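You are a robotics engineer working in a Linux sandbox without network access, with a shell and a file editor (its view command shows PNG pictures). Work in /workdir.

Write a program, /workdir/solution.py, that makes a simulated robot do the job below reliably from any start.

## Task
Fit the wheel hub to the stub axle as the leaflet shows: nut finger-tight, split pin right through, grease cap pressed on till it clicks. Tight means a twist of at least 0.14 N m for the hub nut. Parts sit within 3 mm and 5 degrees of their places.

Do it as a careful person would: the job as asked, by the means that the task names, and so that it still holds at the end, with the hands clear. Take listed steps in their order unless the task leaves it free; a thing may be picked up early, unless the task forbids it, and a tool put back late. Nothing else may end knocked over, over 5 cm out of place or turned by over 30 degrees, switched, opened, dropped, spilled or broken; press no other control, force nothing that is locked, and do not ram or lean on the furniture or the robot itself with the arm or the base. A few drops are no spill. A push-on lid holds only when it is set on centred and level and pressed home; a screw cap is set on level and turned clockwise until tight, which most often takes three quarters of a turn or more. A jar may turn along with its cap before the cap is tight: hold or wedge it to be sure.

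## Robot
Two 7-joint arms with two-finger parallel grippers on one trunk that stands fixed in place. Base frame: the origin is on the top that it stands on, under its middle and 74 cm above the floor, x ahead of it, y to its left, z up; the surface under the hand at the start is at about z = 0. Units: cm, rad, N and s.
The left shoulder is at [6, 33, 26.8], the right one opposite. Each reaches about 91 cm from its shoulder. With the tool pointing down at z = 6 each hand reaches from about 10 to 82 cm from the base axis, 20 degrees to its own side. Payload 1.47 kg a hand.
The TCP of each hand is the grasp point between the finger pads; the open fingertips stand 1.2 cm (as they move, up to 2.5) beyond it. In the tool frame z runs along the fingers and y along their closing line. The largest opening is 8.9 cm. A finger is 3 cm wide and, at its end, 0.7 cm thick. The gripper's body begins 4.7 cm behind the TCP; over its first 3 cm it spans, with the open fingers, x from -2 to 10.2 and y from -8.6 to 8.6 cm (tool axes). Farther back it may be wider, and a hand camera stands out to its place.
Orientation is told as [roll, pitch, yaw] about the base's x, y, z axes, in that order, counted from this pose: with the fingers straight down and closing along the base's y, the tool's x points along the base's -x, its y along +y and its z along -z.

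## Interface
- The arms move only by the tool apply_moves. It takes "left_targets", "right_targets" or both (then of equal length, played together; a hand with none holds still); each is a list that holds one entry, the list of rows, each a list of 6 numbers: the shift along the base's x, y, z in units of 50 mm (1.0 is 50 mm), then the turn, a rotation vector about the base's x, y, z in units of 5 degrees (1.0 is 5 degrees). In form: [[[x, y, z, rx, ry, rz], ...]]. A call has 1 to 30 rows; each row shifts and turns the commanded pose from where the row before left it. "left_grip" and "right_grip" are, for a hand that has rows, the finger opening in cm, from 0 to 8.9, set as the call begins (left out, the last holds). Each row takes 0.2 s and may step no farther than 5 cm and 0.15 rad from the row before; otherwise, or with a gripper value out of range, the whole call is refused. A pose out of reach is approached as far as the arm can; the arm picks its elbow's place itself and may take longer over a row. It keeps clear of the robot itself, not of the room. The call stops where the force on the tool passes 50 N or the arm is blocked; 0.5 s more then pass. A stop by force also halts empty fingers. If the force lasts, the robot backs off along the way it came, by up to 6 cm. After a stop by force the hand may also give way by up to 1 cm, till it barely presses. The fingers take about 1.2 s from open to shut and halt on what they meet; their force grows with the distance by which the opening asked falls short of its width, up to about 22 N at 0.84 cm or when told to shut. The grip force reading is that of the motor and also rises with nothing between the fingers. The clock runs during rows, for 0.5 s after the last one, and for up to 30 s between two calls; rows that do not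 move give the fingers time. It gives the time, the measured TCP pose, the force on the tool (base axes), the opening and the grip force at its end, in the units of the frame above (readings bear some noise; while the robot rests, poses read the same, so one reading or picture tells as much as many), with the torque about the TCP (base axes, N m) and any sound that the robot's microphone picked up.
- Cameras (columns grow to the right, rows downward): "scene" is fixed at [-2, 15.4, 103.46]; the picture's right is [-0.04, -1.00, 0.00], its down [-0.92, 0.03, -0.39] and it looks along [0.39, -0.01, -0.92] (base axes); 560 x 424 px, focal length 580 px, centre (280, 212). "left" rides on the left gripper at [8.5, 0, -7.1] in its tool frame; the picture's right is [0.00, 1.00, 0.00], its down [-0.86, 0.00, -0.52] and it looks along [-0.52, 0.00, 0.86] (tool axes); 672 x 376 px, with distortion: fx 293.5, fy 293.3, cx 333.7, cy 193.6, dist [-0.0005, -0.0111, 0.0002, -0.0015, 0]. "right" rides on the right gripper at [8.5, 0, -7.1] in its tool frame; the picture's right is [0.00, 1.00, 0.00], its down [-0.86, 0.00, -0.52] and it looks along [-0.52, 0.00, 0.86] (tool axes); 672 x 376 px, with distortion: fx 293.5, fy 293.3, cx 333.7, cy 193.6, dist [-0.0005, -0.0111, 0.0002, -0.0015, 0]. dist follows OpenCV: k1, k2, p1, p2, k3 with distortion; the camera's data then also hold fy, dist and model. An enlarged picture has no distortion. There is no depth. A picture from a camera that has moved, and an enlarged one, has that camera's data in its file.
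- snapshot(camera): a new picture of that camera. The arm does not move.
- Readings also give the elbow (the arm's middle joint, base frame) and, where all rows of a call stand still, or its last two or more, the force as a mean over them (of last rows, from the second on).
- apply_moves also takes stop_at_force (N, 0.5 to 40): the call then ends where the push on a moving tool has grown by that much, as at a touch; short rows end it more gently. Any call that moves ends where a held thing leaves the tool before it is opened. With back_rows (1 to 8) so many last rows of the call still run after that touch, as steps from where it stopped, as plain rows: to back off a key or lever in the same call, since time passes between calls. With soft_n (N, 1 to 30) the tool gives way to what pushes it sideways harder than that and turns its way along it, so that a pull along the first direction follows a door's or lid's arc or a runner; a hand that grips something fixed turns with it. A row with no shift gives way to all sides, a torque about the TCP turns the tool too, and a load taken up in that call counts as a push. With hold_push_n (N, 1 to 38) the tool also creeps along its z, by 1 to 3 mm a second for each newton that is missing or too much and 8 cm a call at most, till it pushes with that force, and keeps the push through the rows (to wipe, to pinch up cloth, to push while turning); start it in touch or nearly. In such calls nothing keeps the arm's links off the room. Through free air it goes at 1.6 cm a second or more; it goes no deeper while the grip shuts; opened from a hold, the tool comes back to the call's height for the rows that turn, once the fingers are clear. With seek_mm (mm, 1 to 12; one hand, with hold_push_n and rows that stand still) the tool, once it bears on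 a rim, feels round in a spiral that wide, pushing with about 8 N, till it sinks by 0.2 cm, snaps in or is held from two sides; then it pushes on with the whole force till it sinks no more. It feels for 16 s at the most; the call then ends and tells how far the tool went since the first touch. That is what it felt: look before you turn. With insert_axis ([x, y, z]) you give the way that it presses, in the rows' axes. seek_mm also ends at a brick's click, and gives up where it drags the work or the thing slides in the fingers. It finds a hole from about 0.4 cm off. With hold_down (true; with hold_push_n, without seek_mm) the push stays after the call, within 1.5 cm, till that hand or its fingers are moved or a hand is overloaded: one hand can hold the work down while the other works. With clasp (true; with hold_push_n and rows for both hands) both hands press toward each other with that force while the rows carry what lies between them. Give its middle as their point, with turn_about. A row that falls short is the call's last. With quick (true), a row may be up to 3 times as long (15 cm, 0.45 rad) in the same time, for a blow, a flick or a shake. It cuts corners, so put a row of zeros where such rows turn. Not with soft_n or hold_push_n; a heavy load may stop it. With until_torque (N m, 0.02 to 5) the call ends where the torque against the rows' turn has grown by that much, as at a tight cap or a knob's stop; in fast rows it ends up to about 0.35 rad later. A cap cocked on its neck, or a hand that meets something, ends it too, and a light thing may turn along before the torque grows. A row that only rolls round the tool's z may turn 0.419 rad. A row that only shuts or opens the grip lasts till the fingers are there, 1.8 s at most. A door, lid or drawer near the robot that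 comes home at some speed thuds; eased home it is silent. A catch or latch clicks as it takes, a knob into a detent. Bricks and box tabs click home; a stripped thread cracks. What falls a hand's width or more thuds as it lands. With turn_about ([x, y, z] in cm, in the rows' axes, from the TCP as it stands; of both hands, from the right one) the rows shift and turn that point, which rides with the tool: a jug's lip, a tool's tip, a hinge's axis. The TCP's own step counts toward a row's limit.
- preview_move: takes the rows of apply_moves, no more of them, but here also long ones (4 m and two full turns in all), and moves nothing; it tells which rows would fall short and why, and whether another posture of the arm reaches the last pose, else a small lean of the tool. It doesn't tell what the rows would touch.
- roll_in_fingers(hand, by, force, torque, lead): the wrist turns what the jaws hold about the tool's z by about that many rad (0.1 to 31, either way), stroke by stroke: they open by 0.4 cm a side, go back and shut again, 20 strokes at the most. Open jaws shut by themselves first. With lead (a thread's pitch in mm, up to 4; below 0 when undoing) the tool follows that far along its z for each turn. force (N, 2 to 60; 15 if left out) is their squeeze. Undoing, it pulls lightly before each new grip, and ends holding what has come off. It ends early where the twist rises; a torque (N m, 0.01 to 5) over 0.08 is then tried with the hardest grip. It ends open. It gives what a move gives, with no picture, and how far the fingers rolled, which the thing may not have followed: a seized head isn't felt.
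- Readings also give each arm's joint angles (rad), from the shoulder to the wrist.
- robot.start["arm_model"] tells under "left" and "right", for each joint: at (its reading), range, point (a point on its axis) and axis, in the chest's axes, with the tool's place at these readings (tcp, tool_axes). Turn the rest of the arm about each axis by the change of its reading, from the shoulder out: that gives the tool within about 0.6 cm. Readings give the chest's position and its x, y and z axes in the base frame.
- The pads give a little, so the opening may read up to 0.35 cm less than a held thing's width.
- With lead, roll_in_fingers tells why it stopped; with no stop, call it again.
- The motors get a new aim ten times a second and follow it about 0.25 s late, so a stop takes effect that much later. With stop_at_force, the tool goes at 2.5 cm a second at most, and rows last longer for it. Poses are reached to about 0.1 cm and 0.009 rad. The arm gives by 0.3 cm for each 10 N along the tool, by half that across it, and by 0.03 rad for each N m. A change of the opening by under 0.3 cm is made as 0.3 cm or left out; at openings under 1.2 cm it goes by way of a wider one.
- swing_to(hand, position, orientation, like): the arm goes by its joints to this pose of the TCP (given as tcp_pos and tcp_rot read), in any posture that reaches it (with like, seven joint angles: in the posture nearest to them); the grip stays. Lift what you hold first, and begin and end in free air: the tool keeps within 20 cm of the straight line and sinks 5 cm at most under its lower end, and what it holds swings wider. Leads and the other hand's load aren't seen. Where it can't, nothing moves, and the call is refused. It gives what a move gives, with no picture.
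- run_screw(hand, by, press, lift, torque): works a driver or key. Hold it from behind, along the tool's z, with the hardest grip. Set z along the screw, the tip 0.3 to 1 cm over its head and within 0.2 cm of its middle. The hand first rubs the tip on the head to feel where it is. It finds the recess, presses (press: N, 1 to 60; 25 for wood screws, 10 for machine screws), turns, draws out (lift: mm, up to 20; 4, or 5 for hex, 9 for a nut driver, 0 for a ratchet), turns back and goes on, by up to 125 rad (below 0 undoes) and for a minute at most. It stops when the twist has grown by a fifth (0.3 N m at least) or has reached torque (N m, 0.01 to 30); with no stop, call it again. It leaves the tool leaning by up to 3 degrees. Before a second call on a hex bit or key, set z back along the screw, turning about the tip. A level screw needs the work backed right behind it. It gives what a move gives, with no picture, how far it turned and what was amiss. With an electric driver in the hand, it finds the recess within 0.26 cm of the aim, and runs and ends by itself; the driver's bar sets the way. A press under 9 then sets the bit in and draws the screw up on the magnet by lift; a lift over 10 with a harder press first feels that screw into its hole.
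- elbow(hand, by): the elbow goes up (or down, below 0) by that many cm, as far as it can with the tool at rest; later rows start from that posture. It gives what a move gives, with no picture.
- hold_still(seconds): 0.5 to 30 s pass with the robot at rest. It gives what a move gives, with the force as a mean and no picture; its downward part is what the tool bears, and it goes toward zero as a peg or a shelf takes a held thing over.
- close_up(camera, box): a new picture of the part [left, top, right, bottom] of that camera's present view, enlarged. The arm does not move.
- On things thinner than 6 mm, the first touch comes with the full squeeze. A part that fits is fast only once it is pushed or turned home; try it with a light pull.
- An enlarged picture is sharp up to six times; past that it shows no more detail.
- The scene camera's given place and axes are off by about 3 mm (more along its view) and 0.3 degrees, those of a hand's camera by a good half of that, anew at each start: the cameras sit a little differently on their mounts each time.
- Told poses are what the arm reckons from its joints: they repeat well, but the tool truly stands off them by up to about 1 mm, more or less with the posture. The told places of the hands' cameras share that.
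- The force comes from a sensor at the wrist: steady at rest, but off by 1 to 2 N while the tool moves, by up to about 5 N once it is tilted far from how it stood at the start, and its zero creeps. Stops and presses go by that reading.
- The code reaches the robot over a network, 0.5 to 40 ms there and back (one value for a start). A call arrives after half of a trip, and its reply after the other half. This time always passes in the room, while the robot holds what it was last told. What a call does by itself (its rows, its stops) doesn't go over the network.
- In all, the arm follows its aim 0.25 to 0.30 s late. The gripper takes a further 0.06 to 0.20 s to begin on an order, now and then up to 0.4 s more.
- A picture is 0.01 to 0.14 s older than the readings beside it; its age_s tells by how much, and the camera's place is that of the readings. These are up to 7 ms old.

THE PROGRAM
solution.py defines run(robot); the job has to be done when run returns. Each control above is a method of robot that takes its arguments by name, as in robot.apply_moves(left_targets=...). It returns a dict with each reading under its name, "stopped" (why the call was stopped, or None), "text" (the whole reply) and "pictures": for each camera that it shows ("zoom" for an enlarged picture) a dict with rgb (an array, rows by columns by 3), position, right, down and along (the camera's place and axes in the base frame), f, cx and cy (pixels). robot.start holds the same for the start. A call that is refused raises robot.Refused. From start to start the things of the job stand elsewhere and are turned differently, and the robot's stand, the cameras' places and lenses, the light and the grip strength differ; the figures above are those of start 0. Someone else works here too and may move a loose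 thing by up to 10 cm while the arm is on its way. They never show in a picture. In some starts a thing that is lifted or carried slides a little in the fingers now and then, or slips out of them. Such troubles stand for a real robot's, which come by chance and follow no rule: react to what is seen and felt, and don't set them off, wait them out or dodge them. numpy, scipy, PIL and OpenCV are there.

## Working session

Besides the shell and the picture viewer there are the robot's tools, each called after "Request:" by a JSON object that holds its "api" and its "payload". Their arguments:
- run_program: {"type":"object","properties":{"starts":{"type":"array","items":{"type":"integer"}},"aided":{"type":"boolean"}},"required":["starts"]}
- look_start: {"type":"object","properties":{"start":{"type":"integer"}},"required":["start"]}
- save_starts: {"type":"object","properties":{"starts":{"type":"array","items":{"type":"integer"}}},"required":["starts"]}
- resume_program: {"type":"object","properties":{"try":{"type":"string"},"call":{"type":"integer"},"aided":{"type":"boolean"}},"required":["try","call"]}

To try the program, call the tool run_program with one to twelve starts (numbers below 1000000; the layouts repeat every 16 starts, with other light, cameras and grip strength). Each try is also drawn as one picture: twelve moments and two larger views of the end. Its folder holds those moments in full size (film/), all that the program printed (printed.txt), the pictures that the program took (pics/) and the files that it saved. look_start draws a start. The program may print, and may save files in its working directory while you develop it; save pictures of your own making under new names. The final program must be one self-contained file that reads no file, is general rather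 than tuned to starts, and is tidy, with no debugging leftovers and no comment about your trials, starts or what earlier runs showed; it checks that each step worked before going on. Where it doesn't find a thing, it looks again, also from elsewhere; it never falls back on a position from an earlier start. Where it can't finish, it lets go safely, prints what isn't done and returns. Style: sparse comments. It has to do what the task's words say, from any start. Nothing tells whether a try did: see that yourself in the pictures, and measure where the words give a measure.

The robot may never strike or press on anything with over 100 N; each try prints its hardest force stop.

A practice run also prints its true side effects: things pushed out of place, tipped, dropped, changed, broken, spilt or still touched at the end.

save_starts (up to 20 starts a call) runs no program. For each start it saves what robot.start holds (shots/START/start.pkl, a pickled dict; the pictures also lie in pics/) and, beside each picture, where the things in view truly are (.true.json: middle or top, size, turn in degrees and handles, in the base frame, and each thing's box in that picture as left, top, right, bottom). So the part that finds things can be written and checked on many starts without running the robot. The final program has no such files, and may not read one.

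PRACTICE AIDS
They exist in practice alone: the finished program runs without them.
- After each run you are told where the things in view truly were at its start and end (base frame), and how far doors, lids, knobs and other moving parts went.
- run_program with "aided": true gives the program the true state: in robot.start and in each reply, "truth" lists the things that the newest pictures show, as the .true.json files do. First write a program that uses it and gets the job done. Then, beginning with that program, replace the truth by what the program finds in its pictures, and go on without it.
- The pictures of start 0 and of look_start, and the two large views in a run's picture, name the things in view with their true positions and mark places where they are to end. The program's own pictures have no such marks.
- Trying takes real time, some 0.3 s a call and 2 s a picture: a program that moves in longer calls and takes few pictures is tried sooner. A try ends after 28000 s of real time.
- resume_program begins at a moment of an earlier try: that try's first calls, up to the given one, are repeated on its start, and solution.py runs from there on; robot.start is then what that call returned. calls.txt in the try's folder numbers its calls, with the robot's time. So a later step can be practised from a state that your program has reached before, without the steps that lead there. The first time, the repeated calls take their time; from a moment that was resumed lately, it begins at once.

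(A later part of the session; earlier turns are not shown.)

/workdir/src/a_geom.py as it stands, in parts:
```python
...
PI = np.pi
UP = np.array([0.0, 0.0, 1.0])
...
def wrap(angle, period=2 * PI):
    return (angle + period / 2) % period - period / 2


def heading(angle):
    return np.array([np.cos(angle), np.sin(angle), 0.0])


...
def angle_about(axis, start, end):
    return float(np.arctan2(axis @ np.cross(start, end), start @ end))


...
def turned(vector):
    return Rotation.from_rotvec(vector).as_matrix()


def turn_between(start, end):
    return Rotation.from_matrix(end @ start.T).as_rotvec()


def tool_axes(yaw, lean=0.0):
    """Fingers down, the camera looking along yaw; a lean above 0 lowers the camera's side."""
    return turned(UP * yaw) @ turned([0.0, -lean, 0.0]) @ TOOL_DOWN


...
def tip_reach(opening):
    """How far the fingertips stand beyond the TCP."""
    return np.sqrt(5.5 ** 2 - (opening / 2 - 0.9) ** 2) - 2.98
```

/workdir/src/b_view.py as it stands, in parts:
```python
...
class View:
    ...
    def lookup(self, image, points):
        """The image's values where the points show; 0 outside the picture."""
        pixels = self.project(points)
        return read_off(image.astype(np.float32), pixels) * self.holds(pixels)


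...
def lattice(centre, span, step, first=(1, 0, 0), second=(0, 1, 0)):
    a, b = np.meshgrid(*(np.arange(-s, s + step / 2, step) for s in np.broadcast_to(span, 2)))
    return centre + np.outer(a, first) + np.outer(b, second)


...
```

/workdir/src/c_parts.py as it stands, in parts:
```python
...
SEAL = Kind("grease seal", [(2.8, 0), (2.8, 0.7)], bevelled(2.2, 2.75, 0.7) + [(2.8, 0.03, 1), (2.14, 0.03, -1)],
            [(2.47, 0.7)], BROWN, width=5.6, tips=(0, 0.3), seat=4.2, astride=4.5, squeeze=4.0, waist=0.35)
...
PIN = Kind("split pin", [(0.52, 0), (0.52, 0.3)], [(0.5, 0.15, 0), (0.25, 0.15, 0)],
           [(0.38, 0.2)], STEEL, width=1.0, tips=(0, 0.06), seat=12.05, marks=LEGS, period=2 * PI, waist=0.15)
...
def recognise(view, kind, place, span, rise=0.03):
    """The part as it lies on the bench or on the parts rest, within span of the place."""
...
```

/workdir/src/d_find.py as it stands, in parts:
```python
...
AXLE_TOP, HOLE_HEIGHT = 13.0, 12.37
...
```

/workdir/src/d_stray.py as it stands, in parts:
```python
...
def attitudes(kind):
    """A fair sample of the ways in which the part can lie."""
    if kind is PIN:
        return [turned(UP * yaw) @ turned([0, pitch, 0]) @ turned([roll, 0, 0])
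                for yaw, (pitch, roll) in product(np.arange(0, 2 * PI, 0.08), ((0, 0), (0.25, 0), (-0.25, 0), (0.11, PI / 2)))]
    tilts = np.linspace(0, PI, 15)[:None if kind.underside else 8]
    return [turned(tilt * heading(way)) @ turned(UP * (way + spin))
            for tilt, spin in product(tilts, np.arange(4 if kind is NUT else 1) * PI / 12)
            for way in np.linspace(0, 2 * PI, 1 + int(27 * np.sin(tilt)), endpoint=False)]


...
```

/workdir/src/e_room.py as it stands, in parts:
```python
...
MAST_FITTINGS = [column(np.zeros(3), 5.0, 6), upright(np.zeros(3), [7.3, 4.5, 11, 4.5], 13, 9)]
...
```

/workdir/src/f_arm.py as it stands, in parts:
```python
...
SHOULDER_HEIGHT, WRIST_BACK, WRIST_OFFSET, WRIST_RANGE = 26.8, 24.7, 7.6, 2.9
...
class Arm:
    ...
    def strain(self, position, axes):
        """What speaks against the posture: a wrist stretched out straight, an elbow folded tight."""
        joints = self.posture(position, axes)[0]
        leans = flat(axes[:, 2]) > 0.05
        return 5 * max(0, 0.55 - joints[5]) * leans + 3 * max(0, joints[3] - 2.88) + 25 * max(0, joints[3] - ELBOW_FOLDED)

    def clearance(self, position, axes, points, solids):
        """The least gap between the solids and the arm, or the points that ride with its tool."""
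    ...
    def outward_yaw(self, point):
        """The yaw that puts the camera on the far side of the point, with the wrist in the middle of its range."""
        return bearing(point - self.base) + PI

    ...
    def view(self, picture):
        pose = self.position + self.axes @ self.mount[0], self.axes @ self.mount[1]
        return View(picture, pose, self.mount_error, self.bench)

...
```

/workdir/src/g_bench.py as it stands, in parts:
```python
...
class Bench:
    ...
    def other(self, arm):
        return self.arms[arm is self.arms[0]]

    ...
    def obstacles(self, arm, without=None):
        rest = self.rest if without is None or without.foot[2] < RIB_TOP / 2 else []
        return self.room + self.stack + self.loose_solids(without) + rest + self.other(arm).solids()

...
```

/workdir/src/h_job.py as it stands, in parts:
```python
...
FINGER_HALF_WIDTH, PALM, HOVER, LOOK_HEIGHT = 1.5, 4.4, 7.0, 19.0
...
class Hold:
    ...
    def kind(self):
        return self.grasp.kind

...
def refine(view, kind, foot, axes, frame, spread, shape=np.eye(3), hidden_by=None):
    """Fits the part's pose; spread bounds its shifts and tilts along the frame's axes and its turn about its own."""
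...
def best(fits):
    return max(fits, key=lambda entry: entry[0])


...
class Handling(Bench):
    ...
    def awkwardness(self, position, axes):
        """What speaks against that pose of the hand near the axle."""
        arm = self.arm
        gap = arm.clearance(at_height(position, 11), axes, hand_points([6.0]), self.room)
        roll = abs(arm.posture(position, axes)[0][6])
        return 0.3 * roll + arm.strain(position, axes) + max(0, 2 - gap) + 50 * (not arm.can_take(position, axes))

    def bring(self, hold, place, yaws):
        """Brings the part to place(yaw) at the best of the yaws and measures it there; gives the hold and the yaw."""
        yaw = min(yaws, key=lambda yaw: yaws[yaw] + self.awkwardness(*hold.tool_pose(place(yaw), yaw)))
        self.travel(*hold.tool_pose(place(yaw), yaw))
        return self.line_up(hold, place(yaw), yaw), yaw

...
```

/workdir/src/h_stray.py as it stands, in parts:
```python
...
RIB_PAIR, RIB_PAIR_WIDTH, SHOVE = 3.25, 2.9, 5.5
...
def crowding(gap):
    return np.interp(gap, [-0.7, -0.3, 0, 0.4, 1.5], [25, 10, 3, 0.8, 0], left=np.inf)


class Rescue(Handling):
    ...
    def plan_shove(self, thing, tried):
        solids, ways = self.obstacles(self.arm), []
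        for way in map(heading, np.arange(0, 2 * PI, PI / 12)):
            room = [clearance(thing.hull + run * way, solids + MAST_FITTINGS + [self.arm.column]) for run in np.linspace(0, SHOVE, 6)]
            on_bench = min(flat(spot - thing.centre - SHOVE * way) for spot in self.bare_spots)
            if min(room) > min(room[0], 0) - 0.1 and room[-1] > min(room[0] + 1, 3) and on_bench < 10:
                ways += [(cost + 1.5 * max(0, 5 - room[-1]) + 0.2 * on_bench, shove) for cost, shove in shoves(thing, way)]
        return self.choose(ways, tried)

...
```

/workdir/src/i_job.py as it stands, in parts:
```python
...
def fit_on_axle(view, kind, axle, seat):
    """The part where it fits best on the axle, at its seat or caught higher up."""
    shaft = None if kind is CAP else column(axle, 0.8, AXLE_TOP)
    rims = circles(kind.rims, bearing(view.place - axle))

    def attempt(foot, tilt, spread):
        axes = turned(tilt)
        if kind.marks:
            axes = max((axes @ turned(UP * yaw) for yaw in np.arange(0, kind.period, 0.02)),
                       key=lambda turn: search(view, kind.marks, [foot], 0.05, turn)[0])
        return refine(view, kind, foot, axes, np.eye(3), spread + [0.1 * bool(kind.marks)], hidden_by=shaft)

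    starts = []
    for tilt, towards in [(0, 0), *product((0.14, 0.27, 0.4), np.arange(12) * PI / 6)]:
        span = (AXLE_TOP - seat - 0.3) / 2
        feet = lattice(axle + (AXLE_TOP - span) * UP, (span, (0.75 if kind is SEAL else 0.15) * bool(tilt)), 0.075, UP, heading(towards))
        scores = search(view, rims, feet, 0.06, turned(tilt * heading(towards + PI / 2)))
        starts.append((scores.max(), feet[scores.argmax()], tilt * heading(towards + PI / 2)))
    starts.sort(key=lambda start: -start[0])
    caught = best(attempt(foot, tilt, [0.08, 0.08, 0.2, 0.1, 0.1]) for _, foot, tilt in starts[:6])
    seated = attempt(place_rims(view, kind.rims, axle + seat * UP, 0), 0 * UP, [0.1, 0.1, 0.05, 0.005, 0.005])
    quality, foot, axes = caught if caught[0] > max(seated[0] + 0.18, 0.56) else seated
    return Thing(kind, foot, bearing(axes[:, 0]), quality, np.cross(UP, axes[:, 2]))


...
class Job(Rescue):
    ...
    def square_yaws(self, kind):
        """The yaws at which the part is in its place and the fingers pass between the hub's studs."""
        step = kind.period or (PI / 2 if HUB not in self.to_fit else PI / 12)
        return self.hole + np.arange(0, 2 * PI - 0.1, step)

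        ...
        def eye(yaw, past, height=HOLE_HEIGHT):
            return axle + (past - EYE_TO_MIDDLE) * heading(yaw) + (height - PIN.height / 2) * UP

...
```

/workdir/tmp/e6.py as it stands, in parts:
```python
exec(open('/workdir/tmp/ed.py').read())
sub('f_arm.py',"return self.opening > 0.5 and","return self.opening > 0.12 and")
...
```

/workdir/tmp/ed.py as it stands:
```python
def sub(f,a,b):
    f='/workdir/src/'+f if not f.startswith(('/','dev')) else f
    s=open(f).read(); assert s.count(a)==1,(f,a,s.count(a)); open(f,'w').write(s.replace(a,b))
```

```bash
cd /workdir && sed -n 120,227p src/b_view.py; cat src/d_find.py
```

```text
        return Outline(self.points[keep], self.tangents[keep])

    def __add__(self, other):
        return Outline(np.vstack([self.points, other.points]), np.vstack([self.tangents, other.tangents]))


def circles(rims, facing=0.0, count=None):
    """rims: (radius, height, side); side 1 or -1 keeps the arc towards or away from the facing."""
    points, tangents = [], []
    for radius, z, side in rims:
        angles = np.linspace(0, 2 * PI, count or int(np.clip(45 * radius, 16, 72)), endpoint=False)
        angles = angles[side * np.cos(angles) >= 0.25 * abs(side)] + facing
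        points.append(np.c_[radius * np.cos(angles), radius * np.sin(angles), np.full(len(angles), z)])
        tangents.append(np.c_[-np.sin(angles), np.cos(angles), np.zeros(len(angles))])
    return Outline(np.vstack(points), np.vstack(tangents))


def segments(ends, step=0.1):
    points, tangents = [], []
    for a, b in np.asarray(ends, float):
        length = np.linalg.norm(b - a)
        share = np.linspace(0, 1, max(2, int(length / step) + 1))[:, None]
        points.append(a + share * (b - a))
        tangents.append(np.tile((b - a) / length, (len(share), 1)))
    return Outline(np.vstack(points), np.vstack(tangents))


def contrast(view, pixels, normals, width):
    """How much like an edge each point looks, from 0 to 1; width is in pixels."""
    step = view.sample(pixels + normals * width, width * 0.6) - view.sample(pixels - normals * width, width * 0.6)
    strength = np.linalg.norm(step, axis=-1) * view.holds(pixels)
    return strength / (strength + 1.2)


def search(view, outline, origins, width, axes=np.eye(3)):
    """The mean contrast along the outline for each of the origins."""
    origins = np.asarray(origins, float)
    normals = outline.placed(view, origins.mean(0), axes)[1]
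    pixels = view.project(origins[:, None] + outline.points @ axes.T)
    return contrast(view, pixels, normals, max(0.8, width * view.scale(origins.mean(0)))).mean(1)


def best_pose(views, outline, origins, yaws, width):
    """The score, origin and yaw at which the outline lies best on edges."""
    scores = np.array([sum(search(view, outline, origins, width, turned(UP * yaw)) for view in views) for yaw in yaws])
    row, column = np.unravel_index(scores.argmax(), scores.shape)
    return scores.max() / len(views), origins[column], yaws[row]


def lattice(centre, span, step, first=(1, 0, 0), second=(0, 1, 0)):
    a, b = np.meshgrid(*(np.arange(-s, s + step / 2, step) for s in np.broadcast_to(span, 2)))
    return centre + np.outer(a, first) + np.outer(b, second)


def edges_near(view, pixels, normals, reach):
    """For each point the edge nearest to it along its normal, and that edge's weight."""
    offsets = np.arange(-np.ceil(2 * reach) - 1.5, np.ceil(2 * reach) + 1.75, 0.5)
    line = pixels[:, None] + normals[:, None] * offsets[:, None]
    beside = normals[:, None, ::-1] * [1.5, -1.5]
    colours = (view.sample(line - beside) + view.sample(line) + view.sample(line + beside)) / 3
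    slope = np.linalg.norm(colours[:, 2:] - colours[:, :-2], axis=-1)
    left, middle, right = slope[:, :-2], slope[:, 1:-1], slope[:, 2:]
    offsets = offsets[2:-2]
    worth = ((middle >= left) & (middle > right)) * middle / (middle + 0.5) * np.exp(-0.5 * (offsets / reach) ** 2)
    best = worth.argmax(1)
    left, middle, right = (v[np.arange(len(best)), best] for v in (left, middle, right))
    shift = offsets[best] + 0.25 * (left - right) / np.minimum(left - 2 * middle + right, -1e-6)
    weight = np.clip((middle - 0.07) / 0.3, 0, 1) * (worth.max(1) > 0) * view.holds(pixels, 3)
    return pixels + normals * np.where(weight > 0, shift, 0)[:, None], weight


def fit(sights, pose, spread, reaches=(0.08, 0.05, 0.03, 0.02)):
    """Fits pose(values) -> (origin, axes) to the edges in the sights, each a view with the outline to look for.

    spread is how far each value may stray from 0."""
    values = np.zeros(len(spread))
    for reach in reaches:
        matches, weights = [], []
        for view, outline in sights:
            within = max(reach * view.scale(pose(values)[0]), 1.0)
            pixels, normals = outline.placed(view, *pose(values))
            found, weight = edges_near(view, pixels, normals, within)
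            matches.append((view, outline.points, found, normals / (0.5 * within)))
            weights.append(weight)
        weight = np.concatenate(weights)

        def misses(v):
            origin, axes = pose(v)
            return np.concatenate([((view.project(origin + points @ axes.T) - found) * normals).sum(1)
                                   for view, points, found, normals in matches])

        for _ in range(4):
            miss = misses(values)
            slopes = np.array([(misses(values + d) - miss) / 1e-4 for d in np.eye(len(values)) * 1e-4]).T
            trust = 0.15 * weight / (1 + miss ** 2)
            normal = slopes.T @ (slopes * trust[:, None]) + np.diag(1 / np.square(spread))
            values = values - np.linalg.solve(normal, slopes.T @ (trust * miss) + values / np.square(spread))
    return values


def sharpness(view, outline, origin, axes):
    """The share of the outline that lies on edges which run along it."""
    pixels, normals = outline.placed(view, origin, axes)
    close = max(0.04 * view.scale(origin + axes @ outline.points.mean(0)), 1.2)
    found, weight = edges_near(view, pixels, normals, close)
    across = contrast(view, found, normals, 1.2)
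    along = contrast(view, found, normals[:, ::-1] * [1, -1], 1.2)
    return float(np.mean(weight * (np.linalg.norm(found - pixels, axis=1) < close) * (across > 2 * along)))


# ---------------------------------------------------------------- the axle and the leaflet

def rectangle(half_x, half_y, z, corner=0.0):
    x, y = half_x - corner, half_y - corner
    return [[(s * half_x, -y, z), (s * half_x, y, z)] for s in (1, -1)] + \
           [[(-x, s * half_y, z), (x, s * half_y, z)] for s in (1, -1)]


AXLE_TOP, HOLE_HEIGHT = 13.0, 12.37
AXLE_RIMS = [(0.7, AXLE_TOP, 0), (2.03, 5.0, 1)]
DARK_PLATE, BASE_PLATE = rectangle(4.5, 4.9, 4.18, 1.6), rectangle(5.93, 5.93, 0.7, 0.2)
LEAFLET_HALF_WIDTH, LEAFLET_HALF_DEPTH, LEAFLET_HEIGHT = 21.0, 9.65, 26.5


def plate_candidates(views):
    """Places where something dark grey, of the size of the axle's plate, stands on the bench."""
    grid = lattice(np.array([45.0, 0, 0]), (45, 85), 1.0)
    plate, around = circles([(3, 4.2, 0), (4.2, 4.2, 0)], count=12), circles([(10, 0, 0), (13, 0, 0)], count=12)
    score = 0
    for view in views:
        grey = (np.linalg.norm(view.tint - [0, -0.08], axis=-1) < 0.16) & (view.light > 0.25) & (view.light < 1.1)
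        score = score + (view.lookup(grey, grid[:, None] + plate.points).mean(1)
                         * np.minimum(view.lookup(view.bare, grid[:, None] + around.points).mean(1), 0.4))
    for _ in range(4):
        best = grid[score.argmax()]
        if score.max() > 0.08:
            yield best
        score[np.linalg.norm(grid - best, axis=1) < 7] = 0


def fit_axle(view, guess):
    """The axle's foot, the direction of its cross hole, and how well plate and shaft fit."""
    coarse = segments(DARK_PLATE + BASE_PLATE, 0.8)
    _, foot, yaw = best_pose([view], coarse, lattice(guess, 2.5, 0.25), np.arange(0, PI, 0.06), 0.2)
    fits = []
    for start in (yaw, yaw + PI / 2):
        facing = bearing(view.place - foot) - start
        outline = segments(DARK_PLATE, 0.15) + segments(BASE_PLATE, 0.4) + circles(AXLE_RIMS, facing)
        values = fit([(view, outline)], lambda v: (foot + [v[0], v[1], 0], turned(UP * (start + v[2]))), [1, 1, 0.2],
                     (0.3, 0.15, 0.07, 0.04))
        found, turn = foot + [values[0], values[1], 0], start + values[2]
        fits.append((search(view, outline, [found], 0.07, turned(UP * turn))[0], found, turn))
    quality, foot, yaw = max(fits, key=lambda entry: entry[0])
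    return foot, yaw, quality


def axle_in(view, axle):
    """The axle's foot as this picture has it, which takes out the small error of the arm's present posture."""
    top = circles(AXLE_RIMS[:1])
    shift = fit([(view, top)], lambda v: (axle + [v[0], v[1], 0], np.eye(3)), [0.1, 0.1], (0.07, 0.04, 0.02))
    found = axle + [shift[0], shift[1], 0]
    return found if sharpness(view, top, found, np.eye(3)) > 0.4 else axle


def on_leaflet(across, up):
    """Points on the leaflet's face in its own frame, whose x points out of its front."""
    across, up = np.broadcast_arrays(across, up)
    return np.stack([LEAFLET_HALF_DEPTH * (1 - up), LEAFLET_HALF_WIDTH * across, LEAFLET_HEIGHT * up], -1).reshape(-1, 3)


def fit_leaflet(views, axle):
    """The leaflet's middle, the way that it faces, and how well it fits."""
    corners = on_leaflet(np.array([-1, 1, 1, -1]), np.array([0, 0, 1, 1]))
    border = segments(polygon(corners), 2.0)
    inside = on_leaflet(np.linspace(-0.92, 0.92, 7)[:, None], np.array([0.06, 0.3, 0.6, 0.93]))
    before = on_leaflet(np.linspace(-0.9, 0.9, 9), 0) + [1.5, 0, 0]
    paper = [np.linalg.norm(view.tint - [-0.03, 0.08], axis=-1) < 0.15 for view in views]
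    best = (0, None, None)
    for facing in np.arange(0, 2 * PI, 0.07):
        axes = turned(UP * facing)
        middles = lattice(axle - 34 * axes[:, 0], (22, 30), 1.5, axes[:, 0], axes[:, 1])
        scores = sum(view.lookup(mask, middles[:, None] + inside @ axes.T).mean(1)
                     * view.lookup(view.bare, middles[:, None] + before @ axes.T).mean(1)
                     for view, mask in zip(views, paper))
        best = max(best, (scores.max(), middles[scores.argmax()], facing), key=lambda entry: entry[0])
    cover, middle, facing = best
    if middle is None:
        return None, None, 0
    for span, step in ((4, 0.6), (0.6, 0.2)):
        edges, middle, facing = best_pose(views, border, lattice(middle, span, step),
                                          facing + np.arange(-5, 6) * step / 25, step)
    return middle, facing, edges * cover / len(views)


def adjust(views, axle, hole, covered_by):
    """From views of the axle: the error of the camera's mount, the axle's foot, and a correction to its turn.

    covered_by holds the rims of the uppermost part on the axle, if there is one."""
    rims = AXLE_RIMS[:1] + covered_by if covered_by else AXLE_RIMS
    feet = [place_rims(view, rims, axle, 0.6 if covered_by else 1.3) for view in views]
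    values = np.r_[np.zeros(6), np.median(feet, 0)[:2], axle[2], 0]
    start, spread = values.copy(), np.array([0.2] * 3 + [0.004] * 3 + [2, 2, 0.002, 0.05])
    for reach in (0.06, 0.03):
        seen = []
        for view, foot in zip(views, feet):
            outline = (circles(AXLE_RIMS[:1]) if covered_by else
                       circles(AXLE_RIMS, bearing(view.place - foot) - hole) + segments(DARK_PLATE, 0.5))
            pixels, normals = outline.placed(view, foot, turned(UP * (hole + values[9])))
            found, weight = edges_near(view, pixels, normals, reach * view.scale(foot + 9 * UP))
            seen.append((view, outline.points, found, normals * weight[:, None] * 10 / view.scale(foot + 9 * UP)))

        def misses(v):
            out = [(v - start) / spread]
            for view, points, found, normals in seen:
                view.correct(v[:6])
                out.append(((view.project(v[6:9] + points @ turned(UP * (hole + v[9])).T) - found) * normals).sum(1))
            return np.concatenate(out)

        values = least_squares(misses, values, loss="soft_l1", f_scale=0.5, x_scale=spread).x
        misses(values)
        feet = [values[6:9]] * len(views)
    return values[:6], values[6:9], values[9]
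```

```bash
cd /workdir && cat > mk.sh <<'E'
#!/bin/bash
cd /workdir
python3 - "$@" <<'P'
import sys,glob,ast
parts=[open(f).read().strip('\n') for f in sorted(glob.glob('src/*.py'))]
s='\n\n\n'.join(parts)+'\n'+''.join(open(f).read() for f in sys.argv[1:])
ast.parse(s); open('solution.py','w').write(s)
P
E
./mk.sh; wc solution.py; awk 'length>125' solution.py | wc -l; awk '{print length}' solution.py | sort -n | tail -3
python3 - <<'E'
import ast,re
s=open('/workdir/solution.py').read(); t=ast.parse(s)
names=set()
for n in ast.walk(t):
    if isinstance(n,(ast.FunctionDef,ast.ClassDef)): names.add(n.name)
for n in t.body:
    if isinstance(n,ast.Assign):
        for x in ast.walk(n.targets[0]):
            if isinstance(x,ast.Name): names.add(x.id)
    if isinstance(n,(ast.Import,ast.ImportFrom)):
        for a in n.names: names.add(a.asname or a.name)
for n in sorted(names):
    if len(re.findall(r'\b'+n+r'\b',s))<2: print('unused',n)
# unused locals
for f in ast.walk(t):
    if isinstance(f,ast.FunctionDef):
        st={x.id for x in ast.walk(f) if isinstance(x,ast.Name) and isinstance(x.ctx,ast.Store)}|{a.arg for a in f.args.args}
        ld={x.id for x in ast.walk(f) if isinstance(x,ast.Name) and isinstance(x.ctx,ast.Load)}
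        u=st-ld-{'_','self'}
        if u: print(f.name,u)
E
```

```text
  2244  13713 112951 solution.py
17
133
134
137
unused __add__
```

```bash
cd /workdir && cp -r src src_bak6 && grep -nE '^.{126,}$' src/*.py
```

```text
src/c_parts.py:157:    return view.lookup(~ground, feet[:, None] + face).mean(1) ** 2 * (0.3 + view.lookup(ground, feet[:, None] + around).mean(1))
src/d_stray.py:39:                for yaw, (pitch, roll) in product(np.arange(0, 2 * PI, 0.08), ((0, 0), (0.25, 0), (-0.25, 0), (0.11, PI / 2)))]
src/f_arm.py:135:                           np.arctan2(forearm @ offset, forearm @ down), roll + wrap(angle_about(down, offset, axes[:, 0]) - roll)])
src/f_arm.py:136:        corners = np.array([SHOULDER_HEIGHT * UP, (SHOULDER_HEIGHT + a * np.cos(rake)) * UP + a * np.sin(rake) * ahead, wrist, hand])
src/f_arm.py:166:        """Poses round the arm's base, at that height and within the radius, from over the present pose to over the given one."""
src/g_bench.py:161:            for place in (0 * UP, 22 * along + 8 * out, -22 * along + 8 * out, 42 * along + 10 * out, -42 * along + 10 * out):
src/h_job.py:133:            on_pads = (abs(tops[:, 0]) < FINGER_HALF_WIDTH + 0.3 + 0.3 * kind.height) & (tops[:, 2] < tip_reach(arm.opening) + 0.1)
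src/h_job.py:144:        quality, foot, axes = best(refine(view, kind, foot, axes, np.eye(3), [0.2, 0.2, 0.08, 0.04, 0.04, 0]) for foot in feet)
src/h_stray.py:19:        return np.linalg.norm(self.position - other.position) < 1.2 and np.linalg.norm(turn_between(self.axes, other.axes)) < 0.4
src/h_stray.py:99:            standing, near = recognise(view, kind, thing.centre - thing.axes @ kind.centre * (kind is PIN), 0.6), thing.centre
src/h_stray.py:181:                places = np.vstack([reach.position - np.outer([0, 1.5, 4, HOVER], reach.axes[:, 2]), reach.position + reach.stroke])
src/h_stray.py:198:            room = [clearance(thing.hull + run * way, solids + MAST_FITTINGS + [self.arm.column]) for run in np.linspace(0, SHOVE, 6)]
src/h_stray.py:230:                    total = cost + max(arm.strain(*pose) + crowding(arm.clearance(*pose, points, solids) - 1) for pose in poses)
src/h_stray.py:256:        """Sets the load down at a free place, with the tool tilted like the first of the attitudes that there is room for."""
src/i_job.py:25:        feet = lattice(axle + (AXLE_TOP - span) * UP, (span, (0.75 if kind is SEAL else 0.15) * bool(tilt)), 0.075, UP, heading(towards))
src/i_job.py:158:        grasp = min(ways, key=lambda grasp: self.awkwardness(*grasp.pose(thing)) + 30 * abs(grasp.pose(thing)[1][:, 1] @ thing.up))
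src/i_job.py:174:            hold, yaw = self.bring(hold, lambda _: self.arm.axle + (AXLE_TOP + 0.8) * UP, dict.fromkeys(self.square_yaws(kind), 0))
```

```bash
cd /workdir && python3 - <<'E'
exec(open('tmp/ed.py').read())
sub('c_parts.py',"""    return view.lookup(~ground, feet[:, None] + face).mean(1) ** 2 * (0.3 + view.lookup(ground, feet[:, None] + around).mean(1))
""","""    covered = view.lookup(~ground, feet[:, None] + face).mean(1)
    return covered ** 2 * (0.3 + view.lookup(ground, feet[:, None] + around).mean(1))
""")
sub('d_stray.py',"""        return [turned(UP * yaw) @ turned([0, pitch, 0]) @ turned([roll, 0, 0])
                for yaw, (pitch, roll) in product(np.arange(0, 2 * PI, 0.08), ((0, 0), (0.25, 0), (-0.25, 0), (0.11, PI / 2)))]
""","""        return [turned(UP * yaw) @ turned([0, pitch, 0]) @ turned([roll, 0, 0]) for yaw in np.arange(0, 2 * PI, 0.08)
                for pitch, roll in ((0, 0), (0.25, 0), (-0.25, 0), (0.11, PI / 2))]
""")
sub('f_arm.py',"""                           np.arctan2(forearm @ offset, forearm @ down), roll + wrap(angle_about(down, offset, axes[:, 0]) - roll)])
        corners = np.array([SHOULDER_HEIGHT * UP, (SHOULDER_HEIGHT + a * np.cos(rake)) * UP + a * np.sin(rake) * ahead, wrist, hand])
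""","""                           np.arctan2(forearm @ offset, forearm @ down),
                           roll + wrap(angle_about(down, offset, axes[:, 0]) - roll)])
        root = SHOULDER_HEIGHT * UP
        corners = np.array([root, root + a * (np.cos(rake) * UP + np.sin(rake) * ahead), wrist, hand])
""")
sub('f_arm.py',"Poses round the arm's base, at that height and within the radius, from over the present pose to over the given one.","Poses round the arm's base, at that height and within the radius, that end over the given pose.")
sub('g_bench.py',"""            for place in (0 * UP, 22 * along + 8 * out, -22 * along + 8 * out, 42 * along + 10 * out, -42 * along + 10 * out):
                for roll in (-2.36, -0.79, 0.79, 2.36):
                    yield arm, self.axle + place + 33 * UP, tool_axes(arm.outward_yaw(self.axle + place) - roll)
""","""            for aside, ahead in ((0, 0), (22, 8), (-22, 8), (42, 10), (-42, 10)):
                place = self.axle + aside * along + ahead * out
                for roll in (-2.36, -0.79, 0.79, 2.36):
                    yield arm, place + 33 * UP, tool_axes(arm.outward_yaw(place) - roll)
""")
sub('h_job.py',"""            on_pads = (abs(tops[:, 0]) < FINGER_HALF_WIDTH + 0.3 + 0.3 * kind.height) & (tops[:, 2] < tip_reach(arm.opening) + 0.1)
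""","""            on_pads = abs(tops[:, 0]) < FINGER_HALF_WIDTH + 0.3 + 0.3 * kind.height
            on_pads &= tops[:, 2] < tip_reach(arm.opening) + 0.1
""")
sub('h_job.py',"""        quality, foot, axes = best(refine(view, kind, foot, axes, np.eye(3), [0.2, 0.2, 0.08, 0.04, 0.04, 0]) for foot in feet)
""","""        spread = [0.2, 0.2, 0.08, 0.04, 0.04, 0]
        quality, foot, axes = best(refine(view, kind, foot, axes, np.eye(3), spread) for foot in feet)
""")
sub('h_stray.py',"""        return np.linalg.norm(self.position - other.position) < 1.2 and np.linalg.norm(turn_between(self.axes, other.axes)) < 0.4
""","""        turn = np.linalg.norm(turn_between(self.axes, other.axes))
        return np.linalg.norm(self.position - other.position) < 1.2 and turn < 0.4
""")
sub('h_stray.py',"""            standing, near = recognise(view, kind, thing.centre - thing.axes @ kind.centre * (kind is PIN), 0.6), thing.centre
""","""            standing, near = recognise(view, kind, thing.foot if kind is PIN else thing.centre, 0.6), thing.centre
""")
sub('h_stray.py',"""                places = np.vstack([reach.position - np.outer([0, 1.5, 4, HOVER], reach.axes[:, 2]), reach.position + reach.stroke])
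""","""                places = reach.position + np.vstack([np.outer([0, 1.5, 4, HOVER], -reach.axes[:, 2]), reach.stroke])
""")
sub('h_stray.py',"""        solids, ways = self.obstacles(self.arm), []
        for way in map(heading, np.arange(0, 2 * PI, PI / 12)):
            room = [clearance(thing.hull + run * way, solids + MAST_FITTINGS + [self.arm.column]) for run in np.linspace(0, SHOVE, 6)]
""","""        solids, ways = self.obstacles(self.arm) + MAST_FITTINGS + [self.arm.column], []
        for way in map(heading, np.arange(0, 2 * PI, PI / 12)):
            room = [clearance(thing.hull + run * way, solids) for run in np.linspace(0, SHOVE, 6)]
""")
sub('h_stray.py',"""                    total = cost + max(arm.strain(*pose) + crowding(arm.clearance(*pose, points, solids) - 1) for pose in poses)
""","""                    total = cost + max(arm.strain(*pose) + crowding(arm.clearance(*pose, points, solids) - 1)
                                       for pose in poses)
""")
sub('h_stray.py',"Sets the load down at a free place, with the tool tilted like the first of the attitudes that there is room for.","Sets the load down at a free place, with the tool in the first of the attitudes that there is room for.")
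sub('i_job.py',"""        span = (AXLE_TOP - seat - 0.3) / 2
        feet = lattice(axle + (AXLE_TOP - span) * UP, (span, (0.75 if kind is SEAL else 0.15) * bool(tilt)), 0.075, UP, heading(towards))
""","""        span, play = (AXLE_TOP - seat - 0.3) / 2, (0.75 if kind is SEAL else 0.15) * bool(tilt)
        feet = lattice(axle + (AXLE_TOP - span) * UP, (span, play), 0.075, UP, heading(towards))
""")
sub('i_job.py',"""        grasp = min(ways, key=lambda grasp: self.awkwardness(*grasp.pose(thing)) + 30 * abs(grasp.pose(thing)[1][:, 1] @ thing.up))
""","""        grasp = min(ways, key=lambda way: self.awkwardness(*way.pose(thing)) + 30 * abs(way.pose(thing)[1][:, 1] @ thing.up))
""")
sub('i_job.py',"""            hold, yaw = self.bring(hold, lambda _: self.arm.axle + (AXLE_TOP + 0.8) * UP, dict.fromkeys(self.square_yaws(kind), 0))
""","""            over = self.arm.axle + (AXLE_TOP + 0.8) * UP
            hold, yaw = self.bring(hold, lambda _: over, dict.fromkeys(self.square_yaws(kind), 0))
""")
E
grep -nE '^.{126,}$' src/*.py; ./mk.sh
```

```text
(no output)
```

Request:
{"api": "run_program", "payload": {"starts": [112,113,114,115,116,117,118,119,120,121,122,123]}}

```text
start 112: the program ran to its end; ended at 1350 s after 701 calls; force stops 0; side effects: none; picture: runs/054_start112/film.png
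truly, at the start (base frame, cm): brown grease seal middle [30.3, 34.1, 0.4], turned -131.0 degrees; large taper bearing middle [57.2, 23.4, 0.8], turned 108.0 degrees; black bearing spacer middle [37.2, 23.3, 1.1], turned 34.0 degrees; wheel hub middle [47.9, 13.7, 2.7], turned 133.0 degrees; small taper bearing middle [46.4, 41.8, 0.7], turned -117.0 degrees; thrust washer middle [30.2, -6.7, 1.5], turned -117.0 degrees; slotted nut lock middle [18.1, 12.1, 0.9], turned 91.0 degrees; split pin middle [27.4, -12.2, 1.5], turned -117.0 degrees; orange centring ring middle [12.4, 19.0, 0.5], turned -136.0 degrees; hub nut middle [12.6, 6.0, 0.5], turned -91.0 degrees; grease cap middle [26.4, 5.5, 1.9], turned -73.0 degrees; ribbed parts rest middle [28.7, -9.6, 0.7], turned -117.0 degrees; leaflet middle [60.0, -0.7, 13.3], turned -140.0 degrees
truly, at the end (base frame, cm): wheel hub middle [33.9, 12.7, 7.8], turned -137.0 degrees; split pin middle [34.0, 12.8, 12.2], turned -135.0 degrees; orange centring ring middle [33.9, 12.7, 8.6], turned -115.0 degrees; grease cap middle [33.9, 12.7, 11.6], turned -3.0 degrees

start 113: the program ran to its end; ended at 2302 s after 1418 calls; force stops 0; side effects: none; picture: runs/054_start113/film.png
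truly, at the start (base frame, cm): large taper bearing middle [25.4, 5.6, 0.8], turned 139.0 degrees; black bearing spacer middle [26.6, -24.0, 1.1], turned -148.0 degrees; wheel hub middle [28.7, -8.5, 2.7], turned -29.0 degrees; small taper bearing middle [19.6, -29.3, 0.7], turned 65.0 degrees; thrust washer middle [55.1, -36.1, 1.5], turned -13.0 degrees; slotted nut lock middle [45.3, -50.9, 0.9], turned 125.0 degrees; split pin middle [61.2, -37.5, 1.5], turned -13.0 degrees; orange centring ring middle [39.3, -38.3, 0.5], turned -68.0 degrees; hub nut middle [35.3, -49.0, 0.5], turned 42.0 degrees; grease cap middle [42.5, -13.0, 1.9], turned -44.0 degrees; ribbed parts rest middle [58.3, -36.8, 0.7], turned -13.0 degrees; leaflet middle [56.7, -4.3, 13.3], turned -43.0 degrees
truly, at the end (base frame, cm): wheel hub middle [33.2, -19.1, 7.8], turned 44.0 degrees; small taper bearing middle [33.2, -19.1, 9.5], turned 121.0 degrees; thrust washer middle [33.2, -19.1, 10.4], turned 37.0 degrees; slotted nut lock middle [33.2, -19.1, 11.9], turned -165.0 degrees; split pin middle [33.1, -19.0, 12.2], turned -45.0 degrees; orange centring ring middle [33.2, -19.1, 8.6], turned -11.0 degrees; grease cap middle [33.2, -19.1, 11.8], turned 96.0 degrees

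start 114: the program ran to its end; ended at 840 s after 516 calls; force stops 0; side effects: none; picture: runs/054_start114/film.png
truly, at the start (base frame, cm): brown grease seal middle [28.4, 16.0, 0.4], turned 12.0 degrees; large taper bearing middle [17.5, -20.6, 0.8], turned -170.0 degrees; black bearing spacer middle [21.1, -13.2, 1.1], turned -130.0 degrees; wheel hub middle [42.2, -8.3, 2.7], turned 63.0 degrees; small taper bearing middle [24.1, 6.3, 0.7], turned -98.0 degrees; thrust washer middle [31.2, -54.2, 1.5], turned -120.0 degrees; slotted nut lock middle [42.2, -44.5, 0.9], turned 127.0 degrees; split pin middle [28.1, -59.5, 1.5], turned -120.0 degrees; orange centring ring middle [45.5, -52.2, 0.5], turned -73.0 degrees; hub nut middle [21.3, -29.2, 0.5], turned 98.0 degrees; grease cap middle [34.0, -44.3, 1.9], turned 136.0 degrees; ribbed parts rest middle [29.5, -57.0, 0.7], turned -120.0 degrees
truly, at the end (base frame, cm): brown grease seal middle [35.0, -27.0, 4.6], turned -71.0 degrees; large taper bearing middle [35.0, -27.0, 5.8], turned 84.0 degrees; black bearing spacer middle [35.0, -27.0, 7.6], turned -165.0 degrees; wheel hub middle [35.0, -26.9, 7.8], turned 2.0 degrees; small taper bearing middle [35.0, -27.0, 9.5], turned 25.0 degrees; thrust washer middle [34.9, -27.0, 10.4], turned -27.0 degrees; slotted nut lock middle [35.0, -26.9, 11.9], turned -152.0 degrees; split pin middle [35.0, -26.8, 12.2], turned -90.0 degrees; orange centring ring middle [35.0, -27.0, 8.6], turned -42.0 degrees; hub nut middle [35.0, -27.0, 11.2], turned 60.0 degrees; grease cap middle [35.0, -26.9, 11.6], turned 156.0 degrees

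start 115: the program ran to its end; ended at 2368 s after 1238 calls; force stops 0; side effects: none; picture: runs/054_start115/film.png
truly, at the start (base frame, cm): brown grease seal middle [14.5, 24.8, 0.4], turned -71.0 degrees; large taper bearing middle [37.4, 47.8, 0.8], turned 4.0 degrees; black bearing spacer middle [30.0, 44.7, 1.1], turned 105.0 degrees; wheel hub middle [29.5, 33.2, 2.7], turned -29.0 degrees; thrust washer middle [22.0, 3.4, 1.5], turned -118.0 degrees; slotted nut lock middle [11.5, -4.0, 0.9], turned -28.0 degrees; split pin middle [19.0, -2.0, 1.5], turned -118.0 degrees; orange centring ring middle [25.1, -12.9, 0.5], turned 69.0 degrees; hub nut middle [4.7, 17.2, 0.5], turned -38.0 degrees; grease cap middle [20.3, 13.5, 1.9], turned -40.0 degrees; leaflet middle [52.9, 17.7, 13.3], turned -100.0 degrees; ribbed parts rest middle [20.4, 0.5, 0.7], turned -118.0 degrees
truly, at the end (base frame, cm): wheel hub middle [25.0, 23.0, 7.8], turned -88.0 degrees; small taper bearing middle [25.0, 23.0, 9.5], turned -82.0 degrees; thrust washer middle [25.0, 22.9, 10.4], turned -61.0 degrees; slotted nut lock middle [25.1, 23.0, 11.9], turned -91.0 degrees; split pin middle [28.0, 15.4, 0.2], turned -171.0 degrees; orange centring ring middle [25.1, -12.9, 0.5], turned 69.0 degrees; grease cap middle [20.3, 13.5, 1.9], turned -40.0 degrees
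Stopped: there is no room to take the split pin. Not fitted: split pin, centring ring, grease cap.

start 116: the program ran to its end; ended at 1275 s after 738 calls; force stops 0; side effects: none; picture: runs/054_start116/film.png
truly, at the start (base frame, cm): brown grease seal middle [21.5, -21.1, 0.4], turned -90.0 degrees; large taper bearing middle [18.7, -1.3, 0.8], turned -144.0 degrees; black bearing spacer middle [17.5, -10.9, 1.1], turned -33.0 degrees; wheel hub middle [33.2, -4.7, 2.7], turned 96.0 degrees; small taper bearing middle [14.2, 13.0, 0.7], turned 156.0 degrees; thrust washer middle [58.4, -31.8, 1.5], turned -52.0 degrees; slotted nut lock middle [42.3, -43.3, 0.9], turned 137.0 degrees; split pin middle [62.2, -36.7, 1.5], turned -52.0 degrees; orange centring ring middle [74.3, -28.6, 0.5], turned 37.0 degrees; hub nut middle [42.0, -36.3, 0.5], turned -85.0 degrees; grease cap middle [33.7, -28.4, 1.9], turned -53.0 degrees; leaflet middle [58.0, 4.6, 13.3], turned -50.0 degrees; ribbed parts rest middle [60.4, -34.4, 0.7], turned -52.0 degrees
truly, at the end (base frame, cm): black bearing spacer middle [36.8, -15.6, 7.6], turned -86.0 degrees; wheel hub middle [36.7, -15.6, 7.8], turned 44.0 degrees; small taper bearing middle [36.8, -15.6, 9.5], turned 175.0 degrees; slotted nut lock middle [36.8, -15.6, 11.9], turned -166.0 degrees; orange centring ring middle [36.7, -15.6, 8.6], turned 75.0 degrees; hub nut middle [36.8, -15.6, 11.2], turned -15.0 degrees; grease cap middle [36.7, -15.6, 11.6], turned 10.0 degrees

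start 117: the program ran to its end; ended at 708 s after 448 calls; force stops 0; side effects: none; picture: runs/054_start117/film.png
truly, at the start (base frame, cm): brown grease seal middle [26.1, 48.0, 0.4], turned 19.0 degrees; large taper bearing middle [44.4, 38.7, 0.8], turned 136.0 degrees; black bearing spacer middle [26.4, 36.0, 1.1], turned -104.0 degrees; wheel hub middle [49.8, 24.3, 2.7], turned 132.0 degrees; small taper bearing middle [60.0, 33.7, 0.7], turned 122.0 degrees; thrust washer middle [13.9, 8.5, 1.5], turned -114.0 degrees; slotted nut lock middle [12.4, 16.3, 0.9], turned 165.0 degrees; orange centring ring middle [40.1, 8.9, 0.5], turned 174.0 degrees; hub nut middle [37.2, 26.9, 0.5], turned -26.0 degrees; grease cap middle [24.3, 13.6, 1.9], turned -123.0 degrees; leaflet middle [54.7, -0.3, 13.3], turned -132.0 degrees; ribbed parts rest middle [12.6, 5.5, 0.7], turned -114.0 degrees
truly, at the end (base frame, cm): brown grease seal middle [33.9, 19.8, 4.6], turned -45.0 degrees; wheel hub middle [33.9, 19.8, 7.8], turned 137.0 degrees; small taper bearing middle [33.9, 19.8, 9.5], turned 78.0 degrees; thrust washer middle [33.9, 19.8, 10.4], turned -70.0 degrees; slotted nut lock middle [33.9, 19.7, 11.9], turned -135.0 degrees; split pin middle [34.0, 19.9, 12.2], turned -135.0 degrees; orange centring ring middle [33.9, 19.9, 8.6], turned -130.0 degrees; hub nut middle [33.9, 19.8, 11.2], turned -105.0 degrees; grease cap middle [33.9, 19.8, 11.6], turned -3.0 degrees

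start 118: the program ran to its end; ended at 787 s after 505 calls; force stops 0; side effects: none; picture: runs/054_start118/film.png
truly, at the start (base frame, cm): brown grease seal middle [17.1, -1.2, 0.4], turned 71.0 degrees; large taper bearing middle [44.1, -20.9, 0.8], turned -22.0 degrees; black bearing spacer middle [25.9, -20.8, 1.1], turned 67.0 degrees; wheel hub middle [30.1, -6.7, 2.7], turned -142.0 degrees; small taper bearing middle [37.8, 0.9, 0.7], turned 130.0 degrees; thrust washer middle [64.8, -20.6, 1.5], turned -39.0 degrees; slotted nut lock middle [35.4, -38.2, 0.9], turned 5.0 degrees; split pin middle [69.6, -24.6, 1.5], turned -39.0 degrees; orange centring ring middle [58.0, -26.3, 0.5], turned -162.0 degrees; hub nut middle [36.7, -25.7, 0.5], turned -160.0 degrees; grease cap middle [48.8, -13.5, 1.9], turned -60.0 degrees; leaflet middle [54.7, 10.0, 13.3], turned -50.0 degrees
truly, at the end (base frame, cm): brown grease seal middle [36.7, -15.6, 4.6], turned 22.0 degrees; large taper bearing middle [36.8, -15.6, 5.8], turned -112.0 degrees; black bearing spacer middle [36.8, -15.6, 7.6], turned 25.0 degrees; wheel hub middle [36.7, -15.6, 7.8], turned 137.0 degrees; small taper bearing middle [36.8, -15.6, 9.5], turned 85.0 degrees; thrust washer middle [36.7, -15.6, 10.4], turned 19.0 degrees; slotted nut lock middle [36.7, -15.6, 11.9], turned 14.0 degrees; orange centring ring middle [36.7, -15.6, 8.6], turned -122.0 degrees; hub nut middle [36.8, -15.6, 11.2], turned -15.0 degrees; grease cap middle [36.7, -15.6, 11.6], turned -65.0 degrees

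start 119: the program ran to its end; ended at 644 s after 418 calls; force stops 0; side effects: none; picture: runs/054_start119/film.png
truly, at the start (base frame, cm): brown grease seal middle [26.7, -18.1, 0.4], turned 151.0 degrees; black bearing spacer middle [11.5, -19.3, 1.1], turned -115.0 degrees; wheel hub middle [27.9, 3.3, 2.7], turned 34.0 degrees; small taper bearing middle [14.9, -3.3, 0.7], turned 116.0 degrees; thrust washer middle [50.9, -18.5, 1.5], turned -17.0 degrees; slotted nut lock middle [38.1, -4.1, 0.9], turned 54.0 degrees; split pin middle [56.9, -20.2, 1.5], turned -17.0 degrees; orange centring ring middle [72.2, -32.8, 0.5], turned 132.0 degrees; hub nut middle [35.2, -33.4, 0.5], turned 145.0 degrees; grease cap middle [39.2, -26.3, 1.9], turned 57.0 degrees; leaflet middle [62.0, -1.6, 13.3], turned -52.0 degrees; ribbed parts rest middle [54.1, -19.4, 0.7], turned -17.0 degrees
truly, at the end (base frame, cm): brown grease seal middle [36.8, -15.5, 4.6], turned 136.0 degrees; large taper bearing middle [36.8, -15.6, 5.8], turned -128.0 degrees; black bearing spacer middle [36.8, -15.6, 7.6], turned -156.0 degrees; wheel hub middle [36.8, -15.6, 7.8], turned 43.0 degrees; small taper bearing middle [36.8, -15.6, 9.5], turned 85.0 degrees; thrust washer middle [36.7, -15.6, 10.4], turned 34.0 degrees; slotted nut lock middle [36.7, -15.5, 11.9], turned 15.0 degrees; orange centring ring middle [36.8, -15.6, 8.6], turned -174.0 degrees; hub nut middle [36.8, -15.6, 11.2], turned -75.0 degrees; grease cap middle [36.8, -15.6, 11.6], turned 147.0 degrees

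start 120: the program ran to its end; ended at 560 s after 391 calls; force stops 0; side effects: none; picture: runs/054_start120/film.png
truly, at the start (base frame, cm): brown grease seal middle [23.2, 19.7, 0.4], turned -66.0 degrees; large taper bearing middle [25.2, -19.8, 0.8], turned 165.0 degrees; black bearing spacer middle [16.3, -23.6, 1.1], turned 88.0 degrees; wheel hub middle [23.7, 0.9, 2.7], turned 83.0 degrees; small taper bearing middle [45.5, -4.4, 0.7], turned -126.0 degrees; thrust washer middle [43.4, -23.3, 1.5], turned -36.0 degrees; slotted nut lock middle [69.7, -32.2, 0.9], turned 18.0 degrees; split pin middle [48.3, -27.0, 1.5], turned -36.0 degrees; orange centring ring middle [45.6, -39.5, 0.5], turned 99.0 degrees; hub nut middle [36.5, -30.7, 0.5], turned -22.0 degrees; grease cap middle [50.9, -16.2, 1.9], turned 118.0 degrees; leaflet middle [60.0, 1.4, 13.3], turned -45.0 degrees; ribbed parts rest middle [46.0, -25.3, 0.7], turned -36.0 degrees
truly, at the end (base frame, cm): brown grease seal middle [36.8, -15.6, 4.6], turned -122.0 degrees; large taper bearing middle [36.8, -15.6, 5.8], turned -135.0 degrees; black bearing spacer middle [36.8, -15.6, 7.6], turned 79.0 degrees; wheel hub middle [36.7, -15.6, 7.8], turned 43.0 degrees; small taper bearing middle [36.8, -15.6, 9.5], turned 90.0 degrees; thrust washer middle [36.8, -15.6, 10.4], turned 35.0 degrees; slotted nut lock middle [36.8, -15.6, 11.9], turned 75.0 degrees; split pin middle [36.6, -15.5, 12.2], turned -45.0 degrees; orange centring ring middle [36.7, -15.6, 8.6], turned 155.0 degrees; hub nut middle [36.8, -15.6, 11.2], turned -15.0 degrees; grease cap middle [36.7, -15.6, 11.6], turned 164.0 degrees

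start 121: the program ran to its end; ended at 558 s after 371 calls; force stops 0; side effects: none; picture: runs/054_start121/film.png
truly, at the start (base frame, cm): brown grease seal middle [34.9, 4.3, 0.4], turned 55.0 degrees; large taper bearing middle [22.2, -32.1, 0.8], turned -173.0 degrees; black bearing spacer middle [12.2, -4.9, 1.1], turned 98.0 degrees; wheel hub middle [25.9, -16.5, 2.7], turned -117.0 degrees; small taper bearing middle [38.8, -13.9, 0.7], turned 120.0 degrees; thrust washer middle [28.6, -48.0, 1.5], turned -83.0 degrees; slotted nut lock middle [46.7, -21.7, 0.9], turned 75.0 degrees; split pin middle [29.4, -54.1, 1.5], turned -83.0 degrees; orange centring ring middle [26.4, -69.3, 0.5], turned -119.0 degrees; hub nut middle [17.5, -39.2, 0.5], turned -50.0 degrees; grease cap middle [37.3, -35.9, 1.9], turned -126.0 degrees; leaflet middle [63.9, -18.9, 13.3], turned -86.0 degrees
truly, at the end (base frame, cm): brown grease seal middle [35.0, -27.0, 4.6], turned 21.0 degrees; large taper bearing middle [35.0, -27.0, 5.8], turned 144.0 degrees; black bearing spacer middle [35.0, -27.0, 7.6], turned 39.0 degrees; wheel hub middle [34.9, -27.0, 7.8], turned -179.0 degrees; small taper bearing middle [35.0, -27.0, 9.5], turned 89.0 degrees; thrust washer middle [34.9, -27.0, 10.4], turned -25.0 degrees; slotted nut lock middle [35.0, -27.0, 11.9], turned 29.0 degrees; split pin middle [35.0, -26.8, 12.2], turned -90.0 degrees; orange centring ring middle [35.0, -27.0, 8.6], turned -57.0 degrees; hub nut middle [35.0, -27.0, 11.2], turned 0.0 degrees; grease cap middle [34.9, -27.0, 11.6], turned -36.0 degrees

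start 122: the program ran to its end; ended at 619 s after 411 calls; force stops 0; side effects: none; picture: runs/054_start122/film.png
truly, at the start (base frame, cm): brown grease seal middle [9.9, 9.3, 0.4], turned 87.0 degrees; large taper bearing middle [19.2, -23.9, 0.8], turned -95.0 degrees; black bearing spacer middle [16.3, -13.0, 1.1], turned -49.0 degrees; wheel hub middle [21.5, 1.5, 2.7], turned 74.0 degrees; small taper bearing middle [21.1, 19.9, 0.7], turned -66.0 degrees; thrust washer middle [53.2, -28.7, 1.5], turned -75.0 degrees; slotted nut lock middle [23.4, -34.4, 0.9], turned 36.0 degrees; split pin middle [54.7, -34.7, 1.5], turned -75.0 degrees; orange centring ring middle [48.6, -48.4, 0.5], turned 129.0 degrees; hub nut middle [34.9, -21.6, 0.5], turned 110.0 degrees; grease cap middle [44.9, -19.7, 1.9], turned 90.0 degrees; leaflet middle [52.8, 0.4, 13.3], turned -43.0 degrees; ribbed parts rest middle [54.0, -31.9, 0.7], turned -75.0 degrees
truly, at the end (base frame, cm): brown grease seal middle [29.7, -15.6, 4.6], turned 53.0 degrees; large taper bearing middle [29.7, -15.6, 5.8], turned -165.0 degrees; black bearing spacer middle [29.7, -15.6, 7.6], turned -125.0 degrees; wheel hub middle [29.7, -15.6, 7.8], turned 47.0 degrees; small taper bearing middle [29.7, -15.6, 9.5], turned -126.0 degrees; thrust washer middle [29.7, -15.6, 10.4], turned 19.0 degrees; slotted nut lock middle [29.7, -15.6, 11.9], turned 76.0 degrees; split pin middle [29.5, -15.4, 12.2], turned -45.0 degrees; orange centring ring middle [29.7, -15.6, 8.6], turned -162.0 degrees; hub nut middle [29.7, -15.6, 11.2], turned 165.0 degrees; grease cap middle [29.7, -15.6, 11.6], turned 125.0 degrees

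start 123: the program ran to its end; ended at 635 s after 426 calls; force stops 0; side effects: none; picture: runs/054_start123/film.png
truly, at the start (base frame, cm): brown grease seal middle [38.0, -34.2, 0.4], turned -36.0 degrees; large taper bearing middle [31.3, 14.5, 0.8], turned 39.0 degrees; black bearing spacer middle [18.0, -24.8, 1.1], turned -19.0 degrees; wheel hub middle [32.1, -4.1, 2.7], turned -68.0 degrees; small taper bearing middle [16.5, 18.8, 0.7], turned 46.0 degrees; thrust washer middle [54.5, -36.6, 1.5], turned -25.0 degrees; slotted nut lock middle [49.2, -9.7, 0.9], turned -99.0 degrees; split pin middle [60.1, -39.2, 1.5], turned -25.0 degrees; orange centring ring middle [42.1, -49.8, 0.5], turned -176.0 degrees; hub nut middle [29.4, -31.0, 0.5], turned -9.0 degrees; grease cap middle [45.4, -29.3, 1.9], turned 14.0 degrees; leaflet middle [61.9, 1.9, 13.3], turned -42.0 degrees
truly, at the end (base frame, cm): brown grease seal middle [36.8, -15.6, 4.6], turned -8.0 degrees; large taper bearing middle [36.8, -15.6, 5.8], turned -20.0 degrees; black bearing spacer middle [36.8, -15.6, 7.6], turned -23.0 degrees; wheel hub middle [36.7, -15.6, 7.8], turned -47.0 degrees; small taper bearing middle [36.8, -15.6, 9.5], turned 108.0 degrees; thrust washer middle [36.7, -15.6, 10.4], turned 24.0 degrees; slotted nut lock middle [36.8, -15.6, 11.9], turned -105.0 degrees; orange centring ring middle [36.7, -15.6, 8.6], turned -107.0 degrees; hub nut middle [36.8, -15.6, 11.2], turned -15.0 degrees; grease cap middle [36.7, -15.6, 11.6], turned 54.0 degrees
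```

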